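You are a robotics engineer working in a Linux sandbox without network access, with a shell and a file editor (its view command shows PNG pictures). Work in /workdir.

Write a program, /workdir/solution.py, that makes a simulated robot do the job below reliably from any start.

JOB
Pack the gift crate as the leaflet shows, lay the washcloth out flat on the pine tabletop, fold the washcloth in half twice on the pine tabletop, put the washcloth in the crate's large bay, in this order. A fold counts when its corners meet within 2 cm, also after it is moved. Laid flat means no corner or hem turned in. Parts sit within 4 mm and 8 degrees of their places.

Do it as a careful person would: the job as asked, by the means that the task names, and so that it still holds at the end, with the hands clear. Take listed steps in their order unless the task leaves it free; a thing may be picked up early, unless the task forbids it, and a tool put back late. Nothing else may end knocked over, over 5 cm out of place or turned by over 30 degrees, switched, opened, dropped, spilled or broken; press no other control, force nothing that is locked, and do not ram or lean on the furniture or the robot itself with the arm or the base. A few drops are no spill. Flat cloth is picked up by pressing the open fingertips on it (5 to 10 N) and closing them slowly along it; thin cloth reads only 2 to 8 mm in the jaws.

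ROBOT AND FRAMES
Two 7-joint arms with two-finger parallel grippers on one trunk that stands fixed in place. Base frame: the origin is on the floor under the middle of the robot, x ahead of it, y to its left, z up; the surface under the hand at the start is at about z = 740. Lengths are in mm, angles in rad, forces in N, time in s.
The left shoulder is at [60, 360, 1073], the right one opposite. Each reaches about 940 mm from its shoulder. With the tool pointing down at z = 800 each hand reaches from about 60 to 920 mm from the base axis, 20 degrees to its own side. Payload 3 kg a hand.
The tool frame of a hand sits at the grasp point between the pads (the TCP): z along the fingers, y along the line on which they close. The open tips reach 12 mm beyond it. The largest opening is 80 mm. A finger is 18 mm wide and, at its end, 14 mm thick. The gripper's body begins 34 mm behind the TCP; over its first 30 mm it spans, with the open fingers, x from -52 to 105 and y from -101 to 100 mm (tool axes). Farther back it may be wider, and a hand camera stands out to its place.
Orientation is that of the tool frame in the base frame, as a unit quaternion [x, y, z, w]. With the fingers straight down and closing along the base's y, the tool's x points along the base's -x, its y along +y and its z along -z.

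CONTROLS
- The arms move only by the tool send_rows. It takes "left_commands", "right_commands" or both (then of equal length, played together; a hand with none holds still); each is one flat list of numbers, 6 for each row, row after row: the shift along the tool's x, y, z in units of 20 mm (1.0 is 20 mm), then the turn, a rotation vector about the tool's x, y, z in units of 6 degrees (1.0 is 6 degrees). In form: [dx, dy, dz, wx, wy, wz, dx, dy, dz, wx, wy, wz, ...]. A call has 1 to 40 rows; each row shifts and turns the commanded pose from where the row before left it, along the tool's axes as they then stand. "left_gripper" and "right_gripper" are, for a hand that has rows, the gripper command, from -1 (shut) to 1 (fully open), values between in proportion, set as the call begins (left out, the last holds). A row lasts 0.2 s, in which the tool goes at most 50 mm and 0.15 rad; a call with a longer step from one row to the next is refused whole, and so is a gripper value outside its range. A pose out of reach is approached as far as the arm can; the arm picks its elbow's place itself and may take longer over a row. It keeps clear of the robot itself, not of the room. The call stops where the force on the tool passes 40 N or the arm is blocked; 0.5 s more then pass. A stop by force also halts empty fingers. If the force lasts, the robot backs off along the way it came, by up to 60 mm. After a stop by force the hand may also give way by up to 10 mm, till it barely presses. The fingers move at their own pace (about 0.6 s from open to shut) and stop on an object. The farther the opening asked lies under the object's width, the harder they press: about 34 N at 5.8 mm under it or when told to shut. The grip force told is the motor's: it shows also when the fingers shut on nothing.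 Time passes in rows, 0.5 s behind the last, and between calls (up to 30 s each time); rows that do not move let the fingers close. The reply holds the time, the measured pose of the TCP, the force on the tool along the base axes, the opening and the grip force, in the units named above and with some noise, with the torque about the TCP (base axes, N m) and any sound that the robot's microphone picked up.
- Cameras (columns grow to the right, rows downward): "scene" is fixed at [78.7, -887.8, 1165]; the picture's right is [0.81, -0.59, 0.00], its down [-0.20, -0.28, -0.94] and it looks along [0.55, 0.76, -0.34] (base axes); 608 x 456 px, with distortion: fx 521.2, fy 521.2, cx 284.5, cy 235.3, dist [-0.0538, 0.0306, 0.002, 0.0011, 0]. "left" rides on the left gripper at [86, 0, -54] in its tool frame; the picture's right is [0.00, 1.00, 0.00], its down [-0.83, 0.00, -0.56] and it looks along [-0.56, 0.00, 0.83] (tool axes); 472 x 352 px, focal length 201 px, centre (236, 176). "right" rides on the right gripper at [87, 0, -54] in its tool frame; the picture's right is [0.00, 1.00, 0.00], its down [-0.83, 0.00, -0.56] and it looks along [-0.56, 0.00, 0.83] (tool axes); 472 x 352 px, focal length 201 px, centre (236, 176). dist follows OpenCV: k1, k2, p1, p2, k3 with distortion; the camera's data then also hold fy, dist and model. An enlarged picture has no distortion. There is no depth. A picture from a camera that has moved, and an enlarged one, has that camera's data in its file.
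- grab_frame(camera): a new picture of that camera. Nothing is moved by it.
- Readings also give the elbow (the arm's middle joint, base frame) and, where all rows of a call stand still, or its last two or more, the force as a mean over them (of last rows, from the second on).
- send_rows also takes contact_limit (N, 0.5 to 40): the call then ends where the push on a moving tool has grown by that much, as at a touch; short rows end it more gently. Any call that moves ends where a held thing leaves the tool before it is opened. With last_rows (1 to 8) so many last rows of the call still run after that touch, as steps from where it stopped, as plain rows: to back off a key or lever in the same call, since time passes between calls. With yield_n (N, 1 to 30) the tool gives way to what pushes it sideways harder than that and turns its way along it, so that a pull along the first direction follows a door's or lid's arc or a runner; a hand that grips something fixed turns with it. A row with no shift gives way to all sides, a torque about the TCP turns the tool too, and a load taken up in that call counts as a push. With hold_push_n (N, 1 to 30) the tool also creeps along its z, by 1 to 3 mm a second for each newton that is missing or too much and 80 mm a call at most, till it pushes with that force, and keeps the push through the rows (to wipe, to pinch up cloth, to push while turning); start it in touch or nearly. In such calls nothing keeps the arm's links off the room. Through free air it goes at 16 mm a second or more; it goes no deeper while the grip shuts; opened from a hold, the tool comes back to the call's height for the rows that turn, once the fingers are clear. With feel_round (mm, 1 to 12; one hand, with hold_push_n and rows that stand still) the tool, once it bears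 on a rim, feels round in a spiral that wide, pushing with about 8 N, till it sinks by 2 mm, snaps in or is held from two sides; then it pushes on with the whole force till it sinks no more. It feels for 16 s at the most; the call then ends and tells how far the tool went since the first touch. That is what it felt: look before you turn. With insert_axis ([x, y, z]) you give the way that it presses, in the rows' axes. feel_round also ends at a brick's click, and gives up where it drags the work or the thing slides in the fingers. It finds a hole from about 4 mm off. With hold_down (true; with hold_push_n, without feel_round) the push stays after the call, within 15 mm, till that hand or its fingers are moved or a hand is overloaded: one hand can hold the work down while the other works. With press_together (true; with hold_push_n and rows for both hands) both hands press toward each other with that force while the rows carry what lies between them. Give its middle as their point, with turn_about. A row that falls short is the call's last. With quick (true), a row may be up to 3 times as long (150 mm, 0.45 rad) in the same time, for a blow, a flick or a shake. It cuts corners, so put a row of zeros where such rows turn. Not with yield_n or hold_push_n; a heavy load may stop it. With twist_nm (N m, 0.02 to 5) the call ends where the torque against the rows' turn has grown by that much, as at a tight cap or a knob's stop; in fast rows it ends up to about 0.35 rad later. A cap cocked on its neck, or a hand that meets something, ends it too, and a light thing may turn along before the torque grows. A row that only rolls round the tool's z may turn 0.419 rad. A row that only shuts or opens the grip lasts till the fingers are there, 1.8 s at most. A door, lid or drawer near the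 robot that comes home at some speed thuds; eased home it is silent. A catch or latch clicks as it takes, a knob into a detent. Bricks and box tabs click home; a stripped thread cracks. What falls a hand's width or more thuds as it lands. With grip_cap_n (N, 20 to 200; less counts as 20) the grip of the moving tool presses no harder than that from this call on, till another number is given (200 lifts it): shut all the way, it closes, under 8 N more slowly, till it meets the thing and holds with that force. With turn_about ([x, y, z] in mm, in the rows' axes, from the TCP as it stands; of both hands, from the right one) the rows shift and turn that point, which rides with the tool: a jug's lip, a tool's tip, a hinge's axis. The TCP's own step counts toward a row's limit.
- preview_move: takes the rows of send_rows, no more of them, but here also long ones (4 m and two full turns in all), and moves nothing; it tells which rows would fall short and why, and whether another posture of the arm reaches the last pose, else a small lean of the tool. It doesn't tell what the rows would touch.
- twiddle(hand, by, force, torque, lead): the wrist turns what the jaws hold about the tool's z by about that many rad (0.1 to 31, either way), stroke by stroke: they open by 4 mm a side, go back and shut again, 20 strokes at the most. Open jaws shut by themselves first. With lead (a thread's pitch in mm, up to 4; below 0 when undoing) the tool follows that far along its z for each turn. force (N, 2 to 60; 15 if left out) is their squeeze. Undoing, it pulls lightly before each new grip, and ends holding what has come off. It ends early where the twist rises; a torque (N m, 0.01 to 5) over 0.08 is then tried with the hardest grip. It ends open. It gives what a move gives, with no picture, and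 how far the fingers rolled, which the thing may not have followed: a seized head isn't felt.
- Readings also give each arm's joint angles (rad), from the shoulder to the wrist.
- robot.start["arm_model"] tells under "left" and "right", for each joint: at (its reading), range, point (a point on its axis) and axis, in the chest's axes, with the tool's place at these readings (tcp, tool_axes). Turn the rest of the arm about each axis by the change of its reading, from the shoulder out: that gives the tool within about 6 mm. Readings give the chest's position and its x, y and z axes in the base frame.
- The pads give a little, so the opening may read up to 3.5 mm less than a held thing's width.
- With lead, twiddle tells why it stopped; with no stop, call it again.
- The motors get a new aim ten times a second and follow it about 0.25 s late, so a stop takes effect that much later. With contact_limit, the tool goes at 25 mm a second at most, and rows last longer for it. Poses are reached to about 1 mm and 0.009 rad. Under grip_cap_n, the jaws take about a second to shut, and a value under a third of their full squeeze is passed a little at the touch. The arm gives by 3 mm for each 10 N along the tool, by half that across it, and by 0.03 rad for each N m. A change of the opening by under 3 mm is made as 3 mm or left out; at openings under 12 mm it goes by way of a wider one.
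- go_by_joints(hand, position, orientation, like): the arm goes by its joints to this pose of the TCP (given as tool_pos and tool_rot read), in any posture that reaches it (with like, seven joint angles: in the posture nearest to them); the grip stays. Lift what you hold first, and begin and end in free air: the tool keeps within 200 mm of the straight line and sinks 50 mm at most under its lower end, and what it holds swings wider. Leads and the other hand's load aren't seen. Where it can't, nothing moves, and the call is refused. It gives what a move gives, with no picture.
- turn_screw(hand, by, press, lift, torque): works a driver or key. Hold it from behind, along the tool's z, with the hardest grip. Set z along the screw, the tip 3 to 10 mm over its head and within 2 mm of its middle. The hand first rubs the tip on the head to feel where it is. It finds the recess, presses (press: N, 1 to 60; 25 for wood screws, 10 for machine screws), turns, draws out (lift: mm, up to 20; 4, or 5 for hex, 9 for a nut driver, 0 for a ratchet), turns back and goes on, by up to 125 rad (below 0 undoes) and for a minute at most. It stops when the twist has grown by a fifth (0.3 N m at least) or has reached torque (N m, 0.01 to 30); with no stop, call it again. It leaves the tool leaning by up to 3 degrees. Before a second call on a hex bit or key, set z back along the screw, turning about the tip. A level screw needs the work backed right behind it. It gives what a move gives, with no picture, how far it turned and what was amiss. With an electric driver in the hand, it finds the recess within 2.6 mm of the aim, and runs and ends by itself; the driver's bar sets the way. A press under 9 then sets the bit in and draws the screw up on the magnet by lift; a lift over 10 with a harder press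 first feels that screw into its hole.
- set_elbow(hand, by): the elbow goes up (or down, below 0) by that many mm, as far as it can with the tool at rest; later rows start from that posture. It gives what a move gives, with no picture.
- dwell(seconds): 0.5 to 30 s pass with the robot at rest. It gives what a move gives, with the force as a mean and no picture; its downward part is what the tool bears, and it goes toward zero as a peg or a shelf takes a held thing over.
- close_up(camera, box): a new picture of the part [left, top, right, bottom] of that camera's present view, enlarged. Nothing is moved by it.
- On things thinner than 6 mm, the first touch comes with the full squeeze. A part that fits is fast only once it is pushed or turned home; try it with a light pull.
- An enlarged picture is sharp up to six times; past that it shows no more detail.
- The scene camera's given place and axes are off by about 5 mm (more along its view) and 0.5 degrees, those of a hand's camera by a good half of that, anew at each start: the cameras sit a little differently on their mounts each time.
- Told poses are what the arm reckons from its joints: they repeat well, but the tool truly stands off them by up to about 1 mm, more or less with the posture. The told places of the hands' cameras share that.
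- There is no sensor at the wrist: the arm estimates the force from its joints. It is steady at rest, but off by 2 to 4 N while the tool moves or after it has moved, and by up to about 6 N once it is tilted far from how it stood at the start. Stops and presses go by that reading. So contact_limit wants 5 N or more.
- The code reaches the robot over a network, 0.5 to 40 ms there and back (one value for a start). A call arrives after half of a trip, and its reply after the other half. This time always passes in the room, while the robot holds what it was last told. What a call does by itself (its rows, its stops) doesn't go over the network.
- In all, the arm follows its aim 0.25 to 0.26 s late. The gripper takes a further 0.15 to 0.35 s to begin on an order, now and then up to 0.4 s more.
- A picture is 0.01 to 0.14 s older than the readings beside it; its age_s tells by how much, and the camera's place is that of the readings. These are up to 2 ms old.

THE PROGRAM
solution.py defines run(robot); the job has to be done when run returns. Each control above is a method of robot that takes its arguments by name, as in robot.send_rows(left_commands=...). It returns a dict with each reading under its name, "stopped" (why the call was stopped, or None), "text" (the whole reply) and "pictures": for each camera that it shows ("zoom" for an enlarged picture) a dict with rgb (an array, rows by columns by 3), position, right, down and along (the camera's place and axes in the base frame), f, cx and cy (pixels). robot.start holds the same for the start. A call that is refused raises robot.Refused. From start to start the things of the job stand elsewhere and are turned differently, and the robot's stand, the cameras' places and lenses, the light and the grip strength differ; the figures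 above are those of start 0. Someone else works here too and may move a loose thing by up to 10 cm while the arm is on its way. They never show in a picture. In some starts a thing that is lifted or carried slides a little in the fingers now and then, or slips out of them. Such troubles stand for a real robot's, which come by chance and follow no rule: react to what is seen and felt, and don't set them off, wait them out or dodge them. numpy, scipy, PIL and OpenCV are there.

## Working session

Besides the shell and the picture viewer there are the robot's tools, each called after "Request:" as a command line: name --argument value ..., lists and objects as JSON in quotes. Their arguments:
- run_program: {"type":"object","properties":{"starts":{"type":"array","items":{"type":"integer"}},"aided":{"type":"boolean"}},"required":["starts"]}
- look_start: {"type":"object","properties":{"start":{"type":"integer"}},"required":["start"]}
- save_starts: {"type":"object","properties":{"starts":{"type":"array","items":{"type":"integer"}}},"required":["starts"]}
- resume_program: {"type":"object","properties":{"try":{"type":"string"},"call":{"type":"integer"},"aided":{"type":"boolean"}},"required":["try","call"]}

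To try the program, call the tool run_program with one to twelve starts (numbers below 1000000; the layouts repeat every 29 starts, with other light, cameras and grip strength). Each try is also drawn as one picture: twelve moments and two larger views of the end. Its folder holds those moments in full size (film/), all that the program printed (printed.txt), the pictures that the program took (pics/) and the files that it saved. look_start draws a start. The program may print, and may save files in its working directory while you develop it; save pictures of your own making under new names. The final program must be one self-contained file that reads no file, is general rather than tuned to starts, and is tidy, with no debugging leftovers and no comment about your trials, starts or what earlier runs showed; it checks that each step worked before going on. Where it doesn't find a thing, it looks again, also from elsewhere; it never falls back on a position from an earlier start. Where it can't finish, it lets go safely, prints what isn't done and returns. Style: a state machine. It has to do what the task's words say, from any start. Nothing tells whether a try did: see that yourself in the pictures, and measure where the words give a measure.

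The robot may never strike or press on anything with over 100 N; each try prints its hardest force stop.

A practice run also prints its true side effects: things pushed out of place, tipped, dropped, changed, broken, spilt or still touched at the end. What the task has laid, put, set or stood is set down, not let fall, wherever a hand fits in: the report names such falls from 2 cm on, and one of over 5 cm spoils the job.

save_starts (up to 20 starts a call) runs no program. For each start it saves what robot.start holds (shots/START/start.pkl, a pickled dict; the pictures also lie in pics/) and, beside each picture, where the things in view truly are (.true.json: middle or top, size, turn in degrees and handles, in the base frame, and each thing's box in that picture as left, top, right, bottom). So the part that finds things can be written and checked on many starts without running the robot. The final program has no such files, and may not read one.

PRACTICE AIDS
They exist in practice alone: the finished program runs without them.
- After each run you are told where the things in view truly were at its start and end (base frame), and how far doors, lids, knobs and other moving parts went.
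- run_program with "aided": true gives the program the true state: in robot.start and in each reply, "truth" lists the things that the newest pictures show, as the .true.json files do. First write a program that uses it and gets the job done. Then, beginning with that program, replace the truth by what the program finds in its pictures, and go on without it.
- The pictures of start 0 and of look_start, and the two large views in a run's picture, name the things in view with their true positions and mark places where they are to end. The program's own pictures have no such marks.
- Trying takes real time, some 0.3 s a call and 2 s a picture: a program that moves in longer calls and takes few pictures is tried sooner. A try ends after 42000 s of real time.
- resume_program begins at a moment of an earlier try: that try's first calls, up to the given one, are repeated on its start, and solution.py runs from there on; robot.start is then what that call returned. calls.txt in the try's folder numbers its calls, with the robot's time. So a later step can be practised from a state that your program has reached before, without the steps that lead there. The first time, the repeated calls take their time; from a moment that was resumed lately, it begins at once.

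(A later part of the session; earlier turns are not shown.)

Request:
run_program --starts '[88,102,112,108,101,58,90,94,104,109,113,115]' --aided true

```text
start 88: the program ran to its end; ended at 347 s after 209 calls; force stops 0; side effects: none; picture: runs/018_start88/film.png
truly, at the start (base frame, mm): crate divider middle [414.0, -280.0, 771.0], turned -5.0 degrees; bubble bath bottle middle [516.0, -386.0, 782.0], turned 3.0 degrees; lip balm middle [576.0, -344.0, 769.0], turned 27.0 degrees; guest soap middle [610.0, -295.0, 760.0], turned -12.0 degrees; gift ball middle [362.0, -450.0, 765.0], turned -147.0 degrees; gift ball middle [577.0, -425.0, 765.0], turned -75.0 degrees; gift ball middle [360.0, -369.0, 765.0], turned -42.0 degrees; washcloth middle [561.0, 172.0, 758.0], its own corners [[558.0, 283.0, 743.0], [501.0, 185.0, 743.0], [591.0, 1.0, 743.0], [675.0, 206.0, 744.0]], 37% lying open; pine tabletop top [598.0, -60.0, 740.0], turned -90.0 degrees; crate's large bay top [442.0, -125.0, 745.0], turned -90.0 degrees; divider rest middle [414.0, -280.0, 749.0], turned -95.0 degrees; pine gift crate middle [506.0, -125.0, 760.0], turned -90.0 degrees; leaflet middle [782.0, -250.0, 873.0], turned -90.0 degrees
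truly, at the end (base frame, mm): crate divider middle [414.0, -280.0, 771.0], turned -5.0 degrees; bubble bath bottle middle [516.0, -386.0, 782.0], turned 3.0 degrees; lip balm middle [576.0, -344.0, 769.0], turned 27.0 degrees; guest soap middle [610.0, -295.0, 760.0], turned -12.0 degrees; gift ball middle [362.0, -450.0, 765.0], turned -147.0 degrees; gift ball middle [577.0, -425.0, 765.0], turned -75.0 degrees; gift ball middle [360.0, -369.0, 765.0], turned -42.0 degrees; washcloth middle [561.0, 172.0, 758.0], its own corners [[558.0, 283.0, 743.0], [501.0, 185.0, 743.0], [591.0, 1.0, 743.0], [675.0, 206.0, 744.0]], 37% lying open; pine tabletop top [598.0, -60.0, 740.0], turned -90.0 degrees; crate's large bay top [442.0, -125.0, 745.0], turned -90.0 degrees; divider rest middle [414.0, -280.0, 749.0], turned -95.0 degrees; pine gift crate middle [506.0, -125.0, 760.0], turned -90.0 degrees; leaflet middle [782.0, -250.0, 873.0], turned -90.0 degrees
truly, parts that move: light switch rocker turns from -7 (shut) to 7 (open) degrees: 7 at the start, 7 to 7 on the way, 7 at the end
] g21.1 
  #208 close_up {'camera': 'left', 'box': [169, 13, 278, 313]}
  meas divider [ 413.7 -279.5   -4.9    5. ] [ 409.1 -280.2   -5.2    5. ] 0.59
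  shows divider 0.16
pick: the divider is not where it was
  #209 t347.4 L[16] [449.4,379.3,1059.5] y0.0 l[-13.7,-0.3] F[1.1,-1.5,-1.8] g21.1 
Not done: pack the crate, lay the washcloth flat, fold it once, fold it twice, put it in the bay
CPU 83

start 102: the program ran to its end; ended at 362 s after 209 calls; force stops 0; side effects: none; picture: runs/018_start102/film.png
truly, at the start (base frame, mm): crate divider middle [701.0, -72.0, 771.0], turned -6.0 degrees; bubble bath bottle middle [739.0, -204.0, 782.0], turned 50.0 degrees; lip balm middle [652.0, -136.0, 769.0], turned -178.0 degrees; guest soap middle [831.0, -220.0, 760.0], turned 45.0 degrees; gift ball middle [540.0, -236.0, 765.0], turned -83.0 degrees; gift ball middle [660.0, -220.0, 765.0], turned -6.0 degrees; gift ball middle [823.0, -139.0, 765.0], turned -85.0 degrees; washcloth middle [686.0, 403.0, 759.0], its own corners [[700.0, 491.0, 743.0], [626.0, 417.0, 743.0], [715.0, 228.0, 743.0], [791.0, 433.0, 744.0]], 37% lying open; pine tabletop top [798.0, 140.0, 740.0], turned -90.0 degrees; crate's large bay top [641.0, 75.0, 745.0], turned -90.0 degrees; divider rest middle [701.0, -72.0, 749.0], turned -96.0 degrees; pine gift crate middle [706.0, 75.0, 760.0], turned -90.0 degrees
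truly, at the end (base frame, mm): crate divider middle [701.0, -72.0, 771.0], turned -6.0 degrees; bubble bath bottle middle [739.0, -204.0, 782.0], turned 50.0 degrees; lip balm middle [652.0, -136.0, 769.0], turned -178.0 degrees; guest soap middle [831.0, -220.0, 760.0], turned 45.0 degrees; gift ball middle [540.0, -236.0, 765.0], turned -83.0 degrees; gift ball middle [660.0, -220.0, 765.0], turned -6.0 degrees; gift ball middle [823.0, -139.0, 765.0], turned -85.0 degrees; washcloth middle [686.0, 403.0, 759.0], its own corners [[700.0, 491.0, 743.0], [626.0, 417.0, 743.0], [715.0, 228.0, 743.0], [791.0, 433.0, 744.0]], 37% lying open; pine tabletop top [798.0, 140.0, 740.0], turned -90.0 degrees; crate's large bay top [641.0, 75.0, 745.0], turned -90.0 degrees
truly, parts that move: light switch rocker turns from -7 (shut) to 7 (open) degrees: 7 at the start, 7 to 7 on the way, 7 at the end
3,1.2,-0.7] g21.2 
  #208 close_up {'camera': 'left', 'box': [166, 0, 288, 316]}
  meas divider [699.9 -73.   -4.4   5. ] [704.9 -72.   -5.6   5. ] 0.88
  shows divider 0.14
pick: the divider is not where it was
  #209 t362.3 L[13] [450.4,379.8,1060.0] y-0.2 l[-13.9,-0.1] F[0.0,0.2,0.8] g21.2 
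Not done: pack the crate, lay the washcloth flat, fold it once, fold it twice, put it in the bay
CPU 87

start 112: the program ran to its end; ended at 362 s after 209 calls; force stops 0; side effects: none; picture: runs/018_start112/film.png
truly, at the start (base frame, mm): crate divider middle [707.0, -83.0, 771.0], turned 7.0 degrees; bubble bath bottle middle [780.0, -170.0, 782.0], turned 39.0 degrees; lip balm middle [724.0, -251.0, 769.0], turned -149.0 degrees; guest soap middle [528.0, -244.0, 760.0], turned -17.0 degrees; gift ball middle [632.0, -190.0, 765.0], turned 36.0 degrees; gift ball middle [714.0, -165.0, 765.0], turned -172.0 degrees; gift ball middle [522.0, -101.0, 765.0], turned 149.0 degrees; washcloth middle [696.0, 398.0, 757.0], its own corners [[725.0, 491.0, 743.0], [634.0, 425.0, 743.0], [693.0, 222.0, 743.0], [820.0, 410.0, 743.0]], 41% lying open; pine tabletop top [798.0, 140.0, 740.0], turned -90.0 degrees; crate's large bay top [641.0, 75.0, 745.0], turned -90.0 degrees; divider rest middle [707.0, -83.0, 749.0], turned -83.0 degrees; pine gift crate middle [706.0, 75.0, 760.0], turned -90.0 degrees; leaflet middle [982.0, -50.0, 873.0], turned -90.0 degrees
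truly, at the end (base frame, mm): crate divider middle [707.0, -83.0, 771.0], turned 7.0 degrees; bubble bath bottle middle [780.0, -170.0, 782.0], turned 39.0 degrees; lip balm middle [724.0, -251.0, 769.0], turned -149.0 degrees; guest soap middle [528.0, -244.0, 760.0], turned -17.0 degrees; gift ball middle [632.0, -190.0, 765.0], turned 36.0 degrees; gift ball middle [714.0, -165.0, 765.0], turned -172.0 degrees; gift ball middle [522.0, -101.0, 765.0], turned 149.0 degrees; washcloth middle [696.0, 398.0, 757.0], its own corners [[725.0, 491.0, 743.0], [634.0, 425.0, 743.0], [693.0, 222.0, 743.0], [820.0, 410.0, 743.0]], 41% lying open; pine tabletop top [798.0, 140.0, 740.0], turned -90.0 degrees; crate's large bay top [641.0, 75.0, 745.0], turned -90.0 degrees
truly, parts that move: light switch rocker turns from -7 (shut) to 7 (open) degrees: 7 at the start, 7 to 7 on the way, 7 at the end
3,3.5,-0.9] g20.8 
  #208 close_up {'camera': 'left', 'box': [178, 0, 299, 319]}
  meas divider [707.2 -83.3   7.2   5. ] [708.7 -83.8   7.3   5. ] 0.88
  shows divider 0.16
pick: the divider is not where it was
  #209 t362.5 L[13] [450.0,380.6,1058.6] y0.1 l[-13.7,-0.5] F[0.2,1.5,-0.8] g20.8 
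Not done: pack the crate, lay the washcloth flat, fold it once, fold it twice, put it in the bay
CPU 84

start 108: the program ran to its end; ended at 265 s after 184 calls; force stops 0; side effects: none; picture: runs/018_start108/film.png
truly, at the start (base frame, mm): crate divider middle [698.0, -173.0, 771.0], turned 3.0 degrees; bubble bath bottle middle [743.0, -251.0, 782.0], turned 89.0 degrees; lip balm middle [683.0, -350.0, 769.0], turned 87.0 degrees; guest soap middle [750.0, -326.0, 760.0], turned -20.0 degrees; gift ball middle [586.0, -357.0, 765.0], turned 97.0 degrees; gift ball middle [542.0, -185.0, 765.0], turned -24.0 degrees; gift ball middle [643.0, -276.0, 765.0], turned 36.0 degrees; washcloth middle [645.0, 293.0, 761.0], its own corners [[677.0, 384.0, 743.0], [592.0, 316.0, 743.0], [641.0, 119.0, 747.0], [760.0, 308.0, 744.0]], 33% lying open; pine tabletop top [798.0, 40.0, 740.0], turned -90.0 degrees; crate's large bay top [642.0, -25.0, 745.0], turned -90.0 degrees; divider rest middle [698.0, -173.0, 749.0], turned -87.0 degrees; pine gift crate middle [706.0, -25.0, 760.0], turned -90.0 degrees; leaflet middle [982.0, -150.0, 873.0], turned -90.0 degrees
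truly, at the end (base frame, mm): crate divider middle [698.0, -173.0, 771.0], turned 3.0 degrees; bubble bath bottle middle [743.0, -251.0, 782.0], turned 89.0 degrees; lip balm middle [683.0, -350.0, 769.0], turned 87.0 degrees; guest soap middle [750.0, -326.0, 760.0], turned -20.0 degrees; gift ball middle [586.0, -357.0, 765.0], turned 97.0 degrees; gift ball middle [542.0, -185.0, 765.0], turned -24.0 degrees; gift ball middle [643.0, -276.0, 765.0], turned 36.0 degrees; washcloth middle [645.0, 293.0, 761.0], its own corners [[677.0, 384.0, 743.0], [592.0, 316.0, 743.0], [641.0, 119.0, 747.0], [760.0, 308.0, 744.0]], 33% lying open; crate's large bay top [642.0, -25.0, 745.0], turned -90.0 degrees; divider rest middle [698.0, -173.0, 749.0], turned -87.0 degrees
truly, parts that move: light switch rocker turns from -7 (shut) to 7 (open) degrees: 7 at the start, 7 to 7 on the way, 7 at the end
1.4] g21.1 
  #183 close_up {'camera': 'right', 'box': [163, 0, 320, 288]}
  meas divider [ 697.9 -171.6    2.8    5. ] [ 699.9 -173.     2.6    5. ] 0.93
  shows divider 0.2
pick: the divider is not where it was
  #184 t265.0 R[9] [449.9,-399.0,1039.7] y45.0 l[0.0,-0.1] F[0.0,1.6,-0.2] g21.1 
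Not done: pack the crate, lay the washcloth flat, fold it once, fold it twice, put it in the bay
CPU 74

start 101: the program ran to its end; ended at 356 s after 236 calls; force stops 0; side effects: none; picture: runs/018_start101/film.png
truly, at the start (base frame, mm): crate divider middle [693.0, -186.0, 771.0], turned 0.0 degrees; bubble bath bottle middle [716.0, -275.0, 782.0], turned 66.0 degrees; lip balm middle [571.0, -158.0, 769.0], turned 84.0 degrees; guest soap middle [849.0, -340.0, 760.0], turned 101.0 degrees; gift ball middle [638.0, -289.0, 765.0], turned -86.0 degrees; gift ball middle [827.0, -249.0, 765.0], turned 129.0 degrees; gift ball middle [559.0, -255.0, 765.0], turned -77.0 degrees; washcloth middle [726.0, 301.0, 759.0], its own corners [[738.0, 395.0, 743.0], [663.0, 314.0, 743.0], [757.0, 129.0, 743.0], [835.0, 338.0, 744.0]], 38% lying open; pine tabletop top [798.0, 40.0, 740.0], turned -90.0 degrees; crate's large bay top [642.0, -25.0, 745.0], turned -90.0 degrees
truly, at the end (base frame, mm): crate divider middle [704.0, -184.0, 771.0], turned 0.0 degrees; bubble bath bottle middle [716.0, -275.0, 782.0], turned 66.0 degrees; lip balm middle [571.0, -158.0, 769.0], turned 84.0 degrees; guest soap middle [849.0, -340.0, 760.0], turned 101.0 degrees; gift ball middle [638.0, -289.0, 765.0], turned -86.0 degrees; gift ball middle [827.0, -249.0, 765.0], turned 129.0 degrees; gift ball middle [559.0, -255.0, 765.0], turned -77.0 degrees; washcloth middle [726.0, 301.0, 759.0], its own corners [[738.0, 395.0, 743.0], [663.0, 314.0, 743.0], [757.0, 129.0, 743.0], [835.0, 338.0, 744.0]], 38% lying open; crate's large bay top [642.0, -25.0, 745.0], turned -90.0 degrees; divider rest middle [693.0, -184.0, 749.0], turned -90.0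 degrees
2.0] g21.0 
  #235 close_up {'camera': 'right', 'box': [165, 0, 310, 285]}
  meas divider [ 703.8 -183.4    0.1    5. ] [ 703.4 -184.4    0.1    5. ] 0.94
  shows divider 0.23
pick: the divider is not where it was
  #236 t356.4 R[9] [449.9,-400.7,1039.3] y45.3 l[0.1,0.3] F[3.1,0.2,-1.4] g21.0 
Not done: pack the crate, lay the washcloth flat, fold it once, fold it twice, put it in the bay
CPU 90

start 58: the program ran to its end; ended at 294 s after 184 calls; force stops 0; side effects: none; picture: runs/018_start58/film.png
truly, at the start (base frame, mm): crate divider middle [552.0, -238.0, 771.0], turned -4.0 degrees; bubble bath bottle middle [559.0, -401.0, 782.0], turned -49.0 degrees; lip balm middle [371.0, -346.0, 769.0], turned 141.0 degrees; guest soap middle [638.0, -341.0, 760.0], turned -145.0 degrees; gift ball middle [451.0, -398.0, 765.0], turned 143.0 degrees; gift ball middle [539.0, -325.0, 765.0], turned 0.0 degrees; gift ball middle [400.0, -239.0, 765.0], turned -77.0 degrees; washcloth middle [616.0, 261.0, 759.0], its own corners [[591.0, 371.0, 743.0], [555.0, 265.0, 743.0], [688.0, 100.0, 743.0], [717.0, 313.0, 744.0]], 35% lying open; pine tabletop top [648.0, -10.0, 740.0], turned -90.0 degrees; crate's large bay top [492.0, -75.0, 745.0], turned -90.0 degrees; divider rest middle [552.0, -238.0, 749.0], turned -94.0 degrees; pine gift crate middle [556.0, -75.0, 760.0], turned -90.0 degrees; leaflet middle [832.0, -200.0, 873.0], turned -90.0 degrees
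truly, at the end (base frame, mm): crate divider middle [552.0, -238.0, 771.0], turned -4.0 degrees; bubble bath bottle middle [559.0, -401.0, 782.0], turned -49.0 degrees; lip balm middle [371.0, -346.0, 769.0], turned 141.0 degrees; guest soap middle [638.0, -341.0, 760.0], turned -145.0 degrees; gift ball middle [451.0, -398.0, 765.0], turned 143.0 degrees; gift ball middle [539.0, -325.0, 765.0], turned 0.0 degrees; gift ball middle [400.0, -239.0, 765.0], turned -77.0 degrees; washcloth middle [616.0, 261.0, 759.0], its own corners [[591.0, 371.0, 743.0], [555.0, 265.0, 743.0], [688.0, 100.0, 743.0], [717.0, 313.0, 744.0]], 35% lying open; pine tabletop top [648.0, -10.0, 740.0], turned -90.0 degrees; crate's large bay top [492.0, -75.0, 745.0], turned -90.0 degrees; divider rest middle [552.0, -238.0, 749.0], turned -94.0 degrees
truly, parts that move: light switch rocker turns from -7 (shut) to 7 (open) degrees: 7 at the start, 7 to 7 on the way, 7 at the end
.1] g20.8 
  #183 close_up {'camera': 'right', 'box': [180, 0, 298, 315]}
  meas divider [ 551.3 -236.9   -4.1    5. ] [ 556.  -238.4   -4.1    5. ] 0.91
  shows divider 0.14
pick: the divider is not where it was
  #184 t294.5 R[16] [450.4,-400.9,1039.7] y44.7 l[0.0,0.0] F[0.5,-2.1,0.1] g20.8 
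Not done: pack the crate, lay the washcloth flat, fold it once, fold it twice, put it in the bay
CPU 75

start 90: the program ran to its end; ended at 356 s after 209 calls; force stops 0; side effects: none; picture: runs/018_start90/film.png
truly, at the start (base frame, mm): crate divider middle [529.0, -230.0, 771.0], turned -7.0 degrees; bubble bath bottle middle [530.0, -342.0, 782.0], turned -22.0 degrees; lip balm middle [393.0, -315.0, 769.0], turned -159.0 degrees; guest soap middle [633.0, -303.0, 760.0], turned -127.0 degrees; gift ball middle [382.0, -388.0, 765.0], turned -43.0 degrees; gift ball middle [607.0, -390.0, 765.0], turned 98.0 degrees; gift ball middle [460.0, -297.0, 765.0], turned -177.0 degrees; washcloth middle [538.0, 279.0, 758.0], its own corners [[522.0, 374.0, 743.0], [474.0, 275.0, 743.0], [621.0, 120.0, 743.0], [629.0, 342.0, 744.0]], 37% lying open; pine tabletop top [648.0, -10.0, 740.0], turned -90.0 degrees; crate's large bay top [492.0, -75.0, 745.0], turned -90.0 degrees; divider rest middle [529.0, -230.0, 749.0], turned -97.0 degrees; light switch rocker middle [934.0, -380.0, 1193.0], turned to 7.0 degrees (shut -7.0, open 7.0); leaflet middle [832.0, -200.0, 873.0], turned -90.0 degrees; pine gift crate middle [556.0, -75.0, 760.0], turned -90.0 degrees
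truly, at the end (base frame, mm): crate divider middle [529.0, -230.0, 771.0], turned -7.0 degrees; bubble bath bottle middle [530.0, -342.0, 782.0], turned -22.0 degrees; lip balm middle [393.0, -315.0, 769.0], turned -159.0 degrees; guest soap middle [633.0, -303.0, 760.0], turned -127.0 degrees; gift ball middle [382.0, -388.0, 765.0], turned -43.0 degrees; gift ball middle [607.0, -390.0, 765.0], turned 98.0 degrees; gift ball middle [460.0, -297.0, 765.0], turned -177.0 degrees; washcloth middle [538.0, 279.0, 758.0], its own corners [[522.0, 374.0, 743.0], [474.0, 275.0, 743.0], [621.0, 120.0, 743.0], [629.0, 342.0, 744.0]], 37% lying open; pine tabletop top [648.0, -10.0, 740.0], turned -90.0 degrees; crate's large bay top [492.0, -75.0, 745.0], turned -90.0 degrees; divider rest middle [529.0, -230.0, 749.0], turned -97.0 degrees
truly, parts that move: light switch rocker turns from -7 (shut) to 7 (open) degrees: 7 at the start, 7 to 7 on the way, 7 at the end
.7] g20.6 
  #208 close_up {'camera': 'left', 'box': [104, 0, 364, 268]}
  meas divider [ 529.5 -228.3   -6.7    5. ] [ 530.3 -229.8   -6.6    5. ] 0.96
  shows divider 0.22
pick: the divider is not where it was
  #209 t356.4 L[15] [450.2,380.1,1060.5] y0.0 l[-13.9,0.0] F[-0.1,-0.2,0.6] g20.6 
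Not done: pack the crate, lay the washcloth flat, fold it once, fold it twice, put it in the bay
CPU 82

start 94: the program ran to its end; ended at 295 s after 184 calls; force stops 0; side effects: none; picture: runs/018_start94/film.png
truly, at the start (base frame, mm): crate divider middle [646.0, -137.0, 771.0], turned -11.0 degrees; bubble bath bottle middle [522.0, -307.0, 782.0], turned 178.0 degrees; lip balm middle [492.0, -204.0, 769.0], turned 136.0 degrees; guest soap middle [470.0, -142.0, 760.0], turned -84.0 degrees; gift ball middle [445.0, -311.0, 765.0], turned 55.0 degrees; gift ball middle [731.0, -242.0, 765.0], turned 9.0 degrees; gift ball middle [592.0, -256.0, 765.0], turned -121.0 degrees; washcloth middle [574.0, 334.0, 759.0], its own corners [[590.0, 427.0, 743.0], [513.0, 348.0, 743.0], [600.0, 158.0, 743.0], [680.0, 362.0, 744.0]], 37% lying open; pine tabletop top [698.0, 90.0, 740.0], turned -90.0 degrees; crate's large bay top [541.0, 25.0, 745.0], turned -90.0 degrees; divider rest middle [646.0, -137.0, 749.0], turned -101.0 degrees; pine gift crate middle [606.0, 25.0, 760.0], turned -90.0 degrees; leaflet middle [882.0, -100.0, 873.0], turned -90.0 degrees; light switch rocker middle [984.0, -280.0, 1193.0], turned to 7.0 degrees (shut -7.0, open 7.0)
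truly, at the end (base frame, mm): crate divider middle [646.0, -137.0, 771.0], turned -11.0 degrees; bubble bath bottle middle [522.0, -307.0, 782.0], turned 178.0 degrees; lip balm middle [492.0, -204.0, 769.0], turned 136.0 degrees; guest soap middle [470.0, -142.0, 760.0], turned -84.0 degrees; gift ball middle [445.0, -311.0, 765.0], turned 55.0 degrees; gift ball middle [731.0, -242.0, 765.0], turned 9.0 degrees; gift ball middle [592.0, -256.0, 765.0], turned -121.0 degrees; washcloth middle [574.0, 334.0, 759.0], its own corners [[590.0, 427.0, 743.0], [513.0, 348.0, 743.0], [600.0, 158.0, 743.0], [680.0, 362.0, 744.0]], 37% lying open; pine tabletop top [698.0, 90.0, 740.0], turned -90.0 degrees; crate's large bay top [541.0, 25.0, 745.0], turned -90.0 degrees; divider rest middle [646.0, -137.0, 749.0], turned -101.0 degrees
truly, parts that move: light switch rocker turns from -7 (shut) to 7 (open) degrees: 7 at the start, 7 to 7 on the way, 7 at the end
] g21.3 
  #183 close_up {'camera': 'right', 'box': [172, 0, 298, 316]}
  meas divider [ 646.7 -137.5  -11.3    5. ] [ 650.4 -138.7  -11.6    5. ] 0.94
  shows divider 0.16
pick: the divider is not where it was
  #184 t294.7 R[15] [450.3,-401.0,1040.6] y45.0 l[-0.2,0.2] F[-0.6,0.2,-2.7] g21.3 
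Not done: pack the crate, lay the washcloth flat, fold it once, fold it twice, put it in the bay
CPU 76

start 104: the program ran to its end; ended at 294 s after 184 calls; force stops 0; side effects: none; picture: runs/018_start104/film.png
truly, at the start (base frame, mm): crate divider middle [648.0, -135.0, 771.0], turned 0.0 degrees; bubble bath bottle middle [492.0, -121.0, 782.0], turned 166.0 degrees; lip balm middle [469.0, -241.0, 769.0], turned -8.0 degrees; guest soap middle [775.0, -225.0, 760.0], turned -158.0 degrees; gift ball middle [534.0, -292.0, 765.0], turned -165.0 degrees; gift ball middle [688.0, -262.0, 765.0], turned 90.0 degrees; gift ball middle [579.0, -207.0, 765.0], turned -136.0 degrees; washcloth middle [667.0, 382.0, 758.0], its own corners [[655.0, 479.0, 743.0], [603.0, 388.0, 743.0], [716.0, 218.0, 743.0], [766.0, 442.0, 745.0]], 37% lying open; pine tabletop top [748.0, 90.0, 740.0], turned -90.0 degrees; crate's large bay top [592.0, 25.0, 745.0], turned -90.0 degrees; divider rest middle [648.0, -135.0, 749.0], turned -90.0 degrees; pine gift crate middle [656.0, 25.0, 760.0], turned -90.0 degrees; leaflet middle [932.0, -100.0, 873.0], turned -90.0 degrees
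truly, at the end (base frame, mm): crate divider middle [648.0, -135.0, 771.0], turned 0.0 degrees; bubble bath bottle middle [492.0, -121.0, 782.0], turned 166.0 degrees; lip balm middle [469.0, -241.0, 769.0], turned -8.0 degrees; guest soap middle [775.0, -225.0, 760.0], turned -158.0 degrees; gift ball middle [534.0, -292.0, 765.0], turned -165.0 degrees; gift ball middle [688.0, -262.0, 765.0], turned 90.0 degrees; gift ball middle [579.0, -207.0, 765.0], turned -136.0 degrees; washcloth middle [667.0, 382.0, 758.0], its own corners [[655.0, 479.0, 743.0], [603.0, 388.0, 743.0], [716.0, 218.0, 743.0], [766.0, 442.0, 745.0]], 37% lying open; crate's large bay top [592.0, 25.0, 745.0], turned -90.0 degrees; divider rest middle [648.0, -135.0, 749.0], turned -90.0 degrees
truly, parts that move: light switch rocker turns from -7 (shut) to 7 (open) degrees: 7 at the start, 7 to 7 on the way, 7 at the end
.6] g21.4 
  #183 close_up {'camera': 'right', 'box': [167, 0, 304, 317]}
  meas divider [ 650.8 -136.2    1.2    5. ] [ 653.9 -135.7   -0.1    5. ] 0.91
  shows divider 0.12
pick: the divider is not where it was
  #184 t293.8 R[17] [450.1,-399.8,1039.7] y44.4 l[0.1,0.0] F[0.1,2.0,-0.3] g21.4 
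Not done: pack the crate, lay the washcloth flat, fold it once, fold it twice, put it in the bay
CPU 76

start 109: the program ran to its end; ended at 307 s after 184 calls; force stops 0; side effects: none; picture: runs/018_start109/film.png
truly, at the start (base frame, mm): crate divider middle [609.0, -232.0, 771.0], turned 0.0 degrees; bubble bath bottle middle [554.0, -366.0, 782.0], turned -140.0 degrees; lip balm middle [573.0, -306.0, 769.0], turned 53.0 degrees; guest soap middle [718.0, -371.0, 760.0], turned -65.0 degrees; gift ball middle [463.0, -392.0, 765.0], turned -94.0 degrees; gift ball middle [443.0, -217.0, 765.0], turned 6.0 degrees; gift ball middle [479.0, -301.0, 765.0], turned -114.0 degrees; washcloth middle [630.0, 261.0, 760.0], its own corners [[678.0, 351.0, 743.0], [576.0, 286.0, 743.0], [648.0, 91.0, 743.0], [744.0, 261.0, 743.0]], 36% lying open; pine tabletop top [698.0, -10.0, 740.0], turned -90.0 degrees; crate's large bay top [542.0, -75.0, 745.0], turned -90.0 degrees; pine gift crate middle [606.0, -75.0, 760.0], turned -90.0 degrees; divider rest middle [609.0, -232.0, 749.0], turned -90.0 degrees; leaflet middle [882.0, -200.0, 873.0], turned -90.0 degrees
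truly, at the end (base frame, mm): crate divider middle [609.0, -232.0, 771.0], turned 0.0 degrees; bubble bath bottle middle [554.0, -366.0, 782.0], turned -140.0 degrees; lip balm middle [573.0, -306.0, 769.0], turned 53.0 degrees; guest soap middle [718.0, -371.0, 760.0], turned -65.0 degrees; gift ball middle [463.0, -392.0, 765.0], turned -94.0 degrees; gift ball middle [443.0, -217.0, 765.0], turned 6.0 degrees; gift ball middle [479.0, -301.0, 765.0], turned -114.0 degrees; washcloth middle [630.0, 261.0, 760.0], its own corners [[678.0, 351.0, 743.0], [576.0, 286.0, 743.0], [648.0, 91.0, 743.0], [744.0, 261.0, 743.0]], 36% lying open; pine tabletop top [698.0, -10.0, 740.0], turned -90.0 degrees; crate's large bay top [542.0, -75.0, 745.0], turned -90.0 degrees; divider rest middle [609.0, -232.0, 749.0], turned -90.0 degrees
truly, parts that move: light switch rocker turns from -7 (shut) to 7 (open) degrees: 7 at the start, 7 to 7 on the way, 7 at the end
5] g21.1 
  #183 close_up {'camera': 'right', 'box': [169, 0, 291, 311]}
  meas divider [ 609.9 -228.9    0.3    5. ] [ 615.9 -230.1    0.2    5. ] 0.9
  shows divider 0.23
pick: the divider is not where it was
  #184 t306.6 R[17] [449.5,-399.8,1039.9] y44.8 l[0.0,-0.1] F[0.0,-1.0,-0.2] g21.1 
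Not done: pack the crate, lay the washcloth flat, fold it once, fold it twice, put it in the bay
CPU 75

start 113: the program ran to its end; ended at 304 s after 184 calls; force stops 0; side effects: none; picture: runs/018_start113/film.png
truly, at the start (base frame, mm): crate divider middle [693.0, -230.0, 771.0], turned -13.0 degrees; bubble bath bottle middle [626.0, -370.0, 782.0], turned -130.0 degrees; lip balm middle [653.0, -311.0, 769.0], turned -19.0 degrees; guest soap middle [742.0, -395.0, 760.0], turned -30.0 degrees; gift ball middle [536.0, -235.0, 765.0], turned 140.0 degrees; gift ball middle [832.0, -374.0, 765.0], turned -114.0 degrees; gift ball middle [730.0, -314.0, 765.0], turned 15.0 degrees; washcloth middle [724.0, 243.0, 759.0], its own corners [[770.0, 329.0, 743.0], [668.0, 266.0, 743.0], [742.0, 73.0, 743.0], [835.0, 242.0, 743.0]], 35% lying open; pine tabletop top [798.0, -10.0, 740.0], turned -90.0 degrees; crate's large bay top [642.0, -75.0, 745.0], turned -90.0 degrees; pine gift crate middle [706.0, -75.0, 760.0], turned -90.0 degrees; divider rest middle [693.0, -230.0, 749.0], turned -103.0 degrees
truly, at the end (base frame, mm): crate divider middle [693.0, -230.0, 771.0], turned -13.0 degrees; bubble bath bottle middle [626.0, -370.0, 782.0], turned -130.0 degrees; lip balm middle [653.0, -311.0, 769.0], turned -19.0 degrees; guest soap middle [742.0, -395.0, 760.0], turned -30.0 degrees; gift ball middle [536.0, -235.0, 765.0], turned 140.0 degrees; gift ball middle [832.0, -374.0, 765.0], turned -114.0 degrees; gift ball middle [681.0, -354.0, 765.0], turned 6.0 degrees; washcloth middle [724.0, 243.0, 759.0], its own corners [[770.0, 329.0, 743.0], [668.0, 266.0, 743.0], [742.0, 73.0, 743.0], [835.0, 242.0, 743.0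]], 35% lying open; pine tabletop top [798.0, -10.0, 740.0], turned -90.0 degrees; crate's large bay top [642.0, -75.0, 745.0], turned -90.0 degrees; divider rest middle [693.0, -230.0, 749.0], turned -103.0 degrees
truly, parts that move: light switch rocker turns from -7 (shut) to 7 (open) degrees: 7 at the start, 7 to 7 on the way, 7 at the end
6] g21.5 
  #183 close_up {'camera': 'right', 'box': [172, 0, 305, 315]}
  meas divider [ 693.5 -229.4  -12.5    5. ] [ 691.  -229.7  -12.5    5. ] 0.93
  shows divider 0.14
pick: the divider is not where it was
  #184 t304.4 R[15] [450.3,-401.1,1039.6] y44.7 l[-0.0,0.1] F[2.6,1.6,-1.1] g21.5 
Not done: pack the crate, lay the washcloth flat, fold it once, fold it twice, put it in the bay
CPU 77

start 115: the program ran to its end; ended at 262 s after 184 calls; force stops 0; side effects: none; picture: runs/018_start115/film.png
truly, at the start (base frame, mm): crate divider middle [661.0, -220.0, 771.0], turned -5.0 degrees; bubble bath bottle middle [666.0, -289.0, 782.0], turned -84.0 degrees; lip balm middle [579.0, -289.0, 769.0], turned -45.0 degrees; guest soap middle [732.0, -376.0, 760.0], turned -146.0 degrees; gift ball middle [508.0, -377.0, 765.0], turned 32.0 degrees; gift ball middle [822.0, -290.0, 765.0], turned 49.0 degrees; gift ball middle [629.0, -348.0, 765.0], turned 176.0 degrees; washcloth middle [720.0, 276.0, 760.0], its own corners [[768.0, 373.0, 743.0], [675.0, 308.0, 744.0], [679.0, 112.0, 743.0], [832.0, 260.0, 743.0]], 35% lying open; pine tabletop top [798.0, -10.0, 740.0], turned -90.0 degrees; crate's large bay top [642.0, -75.0, 745.0], turned -90.0 degrees; divider rest middle [661.0, -220.0, 749.0], turned -95.0 degrees; pine gift crate middle [706.0, -75.0, 760.0], turned -90.0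 degrees; leaflet middle [982.0, -200.0, 873.0], turned -90.0 degrees
truly, at the end (base frame, mm): crate divider middle [661.0, -220.0, 771.0], turned -5.0 degrees; bubble bath bottle middle [666.0, -289.0, 782.0], turned -84.0 degrees; lip balm middle [579.0, -289.0, 769.0], turned -45.0 degrees; guest soap middle [732.0, -376.0, 760.0], turned -146.0 degrees; gift ball middle [508.0, -377.0, 765.0], turned 32.0 degrees; gift ball middle [822.0, -290.0, 765.0], turned 49.0 degrees; gift ball middle [629.0, -348.0, 765.0], turned 176.0 degrees; washcloth middle [720.0, 276.0, 760.0], its own corners [[768.0, 373.0, 743.0], [675.0, 308.0, 744.0], [679.0, 112.0, 743.0], [832.0, 260.0, 743.0]], 35% lying open; pine tabletop top [798.0, -10.0, 740.0], turned -90.0 degrees; crate's large bay top [642.0, -75.0, 745.0], turned -90.0 degrees; divider rest middle [661.0, -220.0, 749.0], turned -95.0 degrees
truly, parts that move: light switch rocker turns from -7 (shut) to 7 (open) degrees: 7 at the start, 7 to 7 on the way, 7 at the end
1.3] g21.3 
  #183 close_up {'camera': 'right', 'box': [159, 0, 319, 286]}
  meas divider [ 661.3 -219.9   -5.     5. ] [ 665.3 -221.3   -5.     5. ] 0.94
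  shows divider 0.2
pick: the divider is not where it was
  #184 t261.6 R[8] [450.6,-400.0,1039.9] y45.0 l[-0.1,0.2] F[0.9,0.0,-0.4] g21.3 
Not done: pack the crate, lay the washcloth flat, fold it once, fold it twice, put it in the bay
CPU 74
```

```bash
cd /workdir && ls && cat build.sh && wc -l src/*
```

```text
build.sh
dev
mont.py
pics
runs
shots
show.py
solution.py
src
start0
tmp
tr.py
#!/bin/bash
# dev build: build.sh [variant file]; final: build.sh final
cd /workdir
if [ "$1" = final ]; then cat src/*.py > solution.py; else cat src/*.py dev/trace.py dev/hook.py $1 > solution.py; fi
python3 -c "import solution" && wc -l solution.py
  304 src/a_base.py
  189 src/b_see.py
  352 src/c_things.py
   80 src/d_plan.py
  155 src/e_scene.py
  161 src/f_pack.py
  108 src/g_shape.py
  308 src/h_cloth.py
  116 src/i_job.py
 1773 total
```

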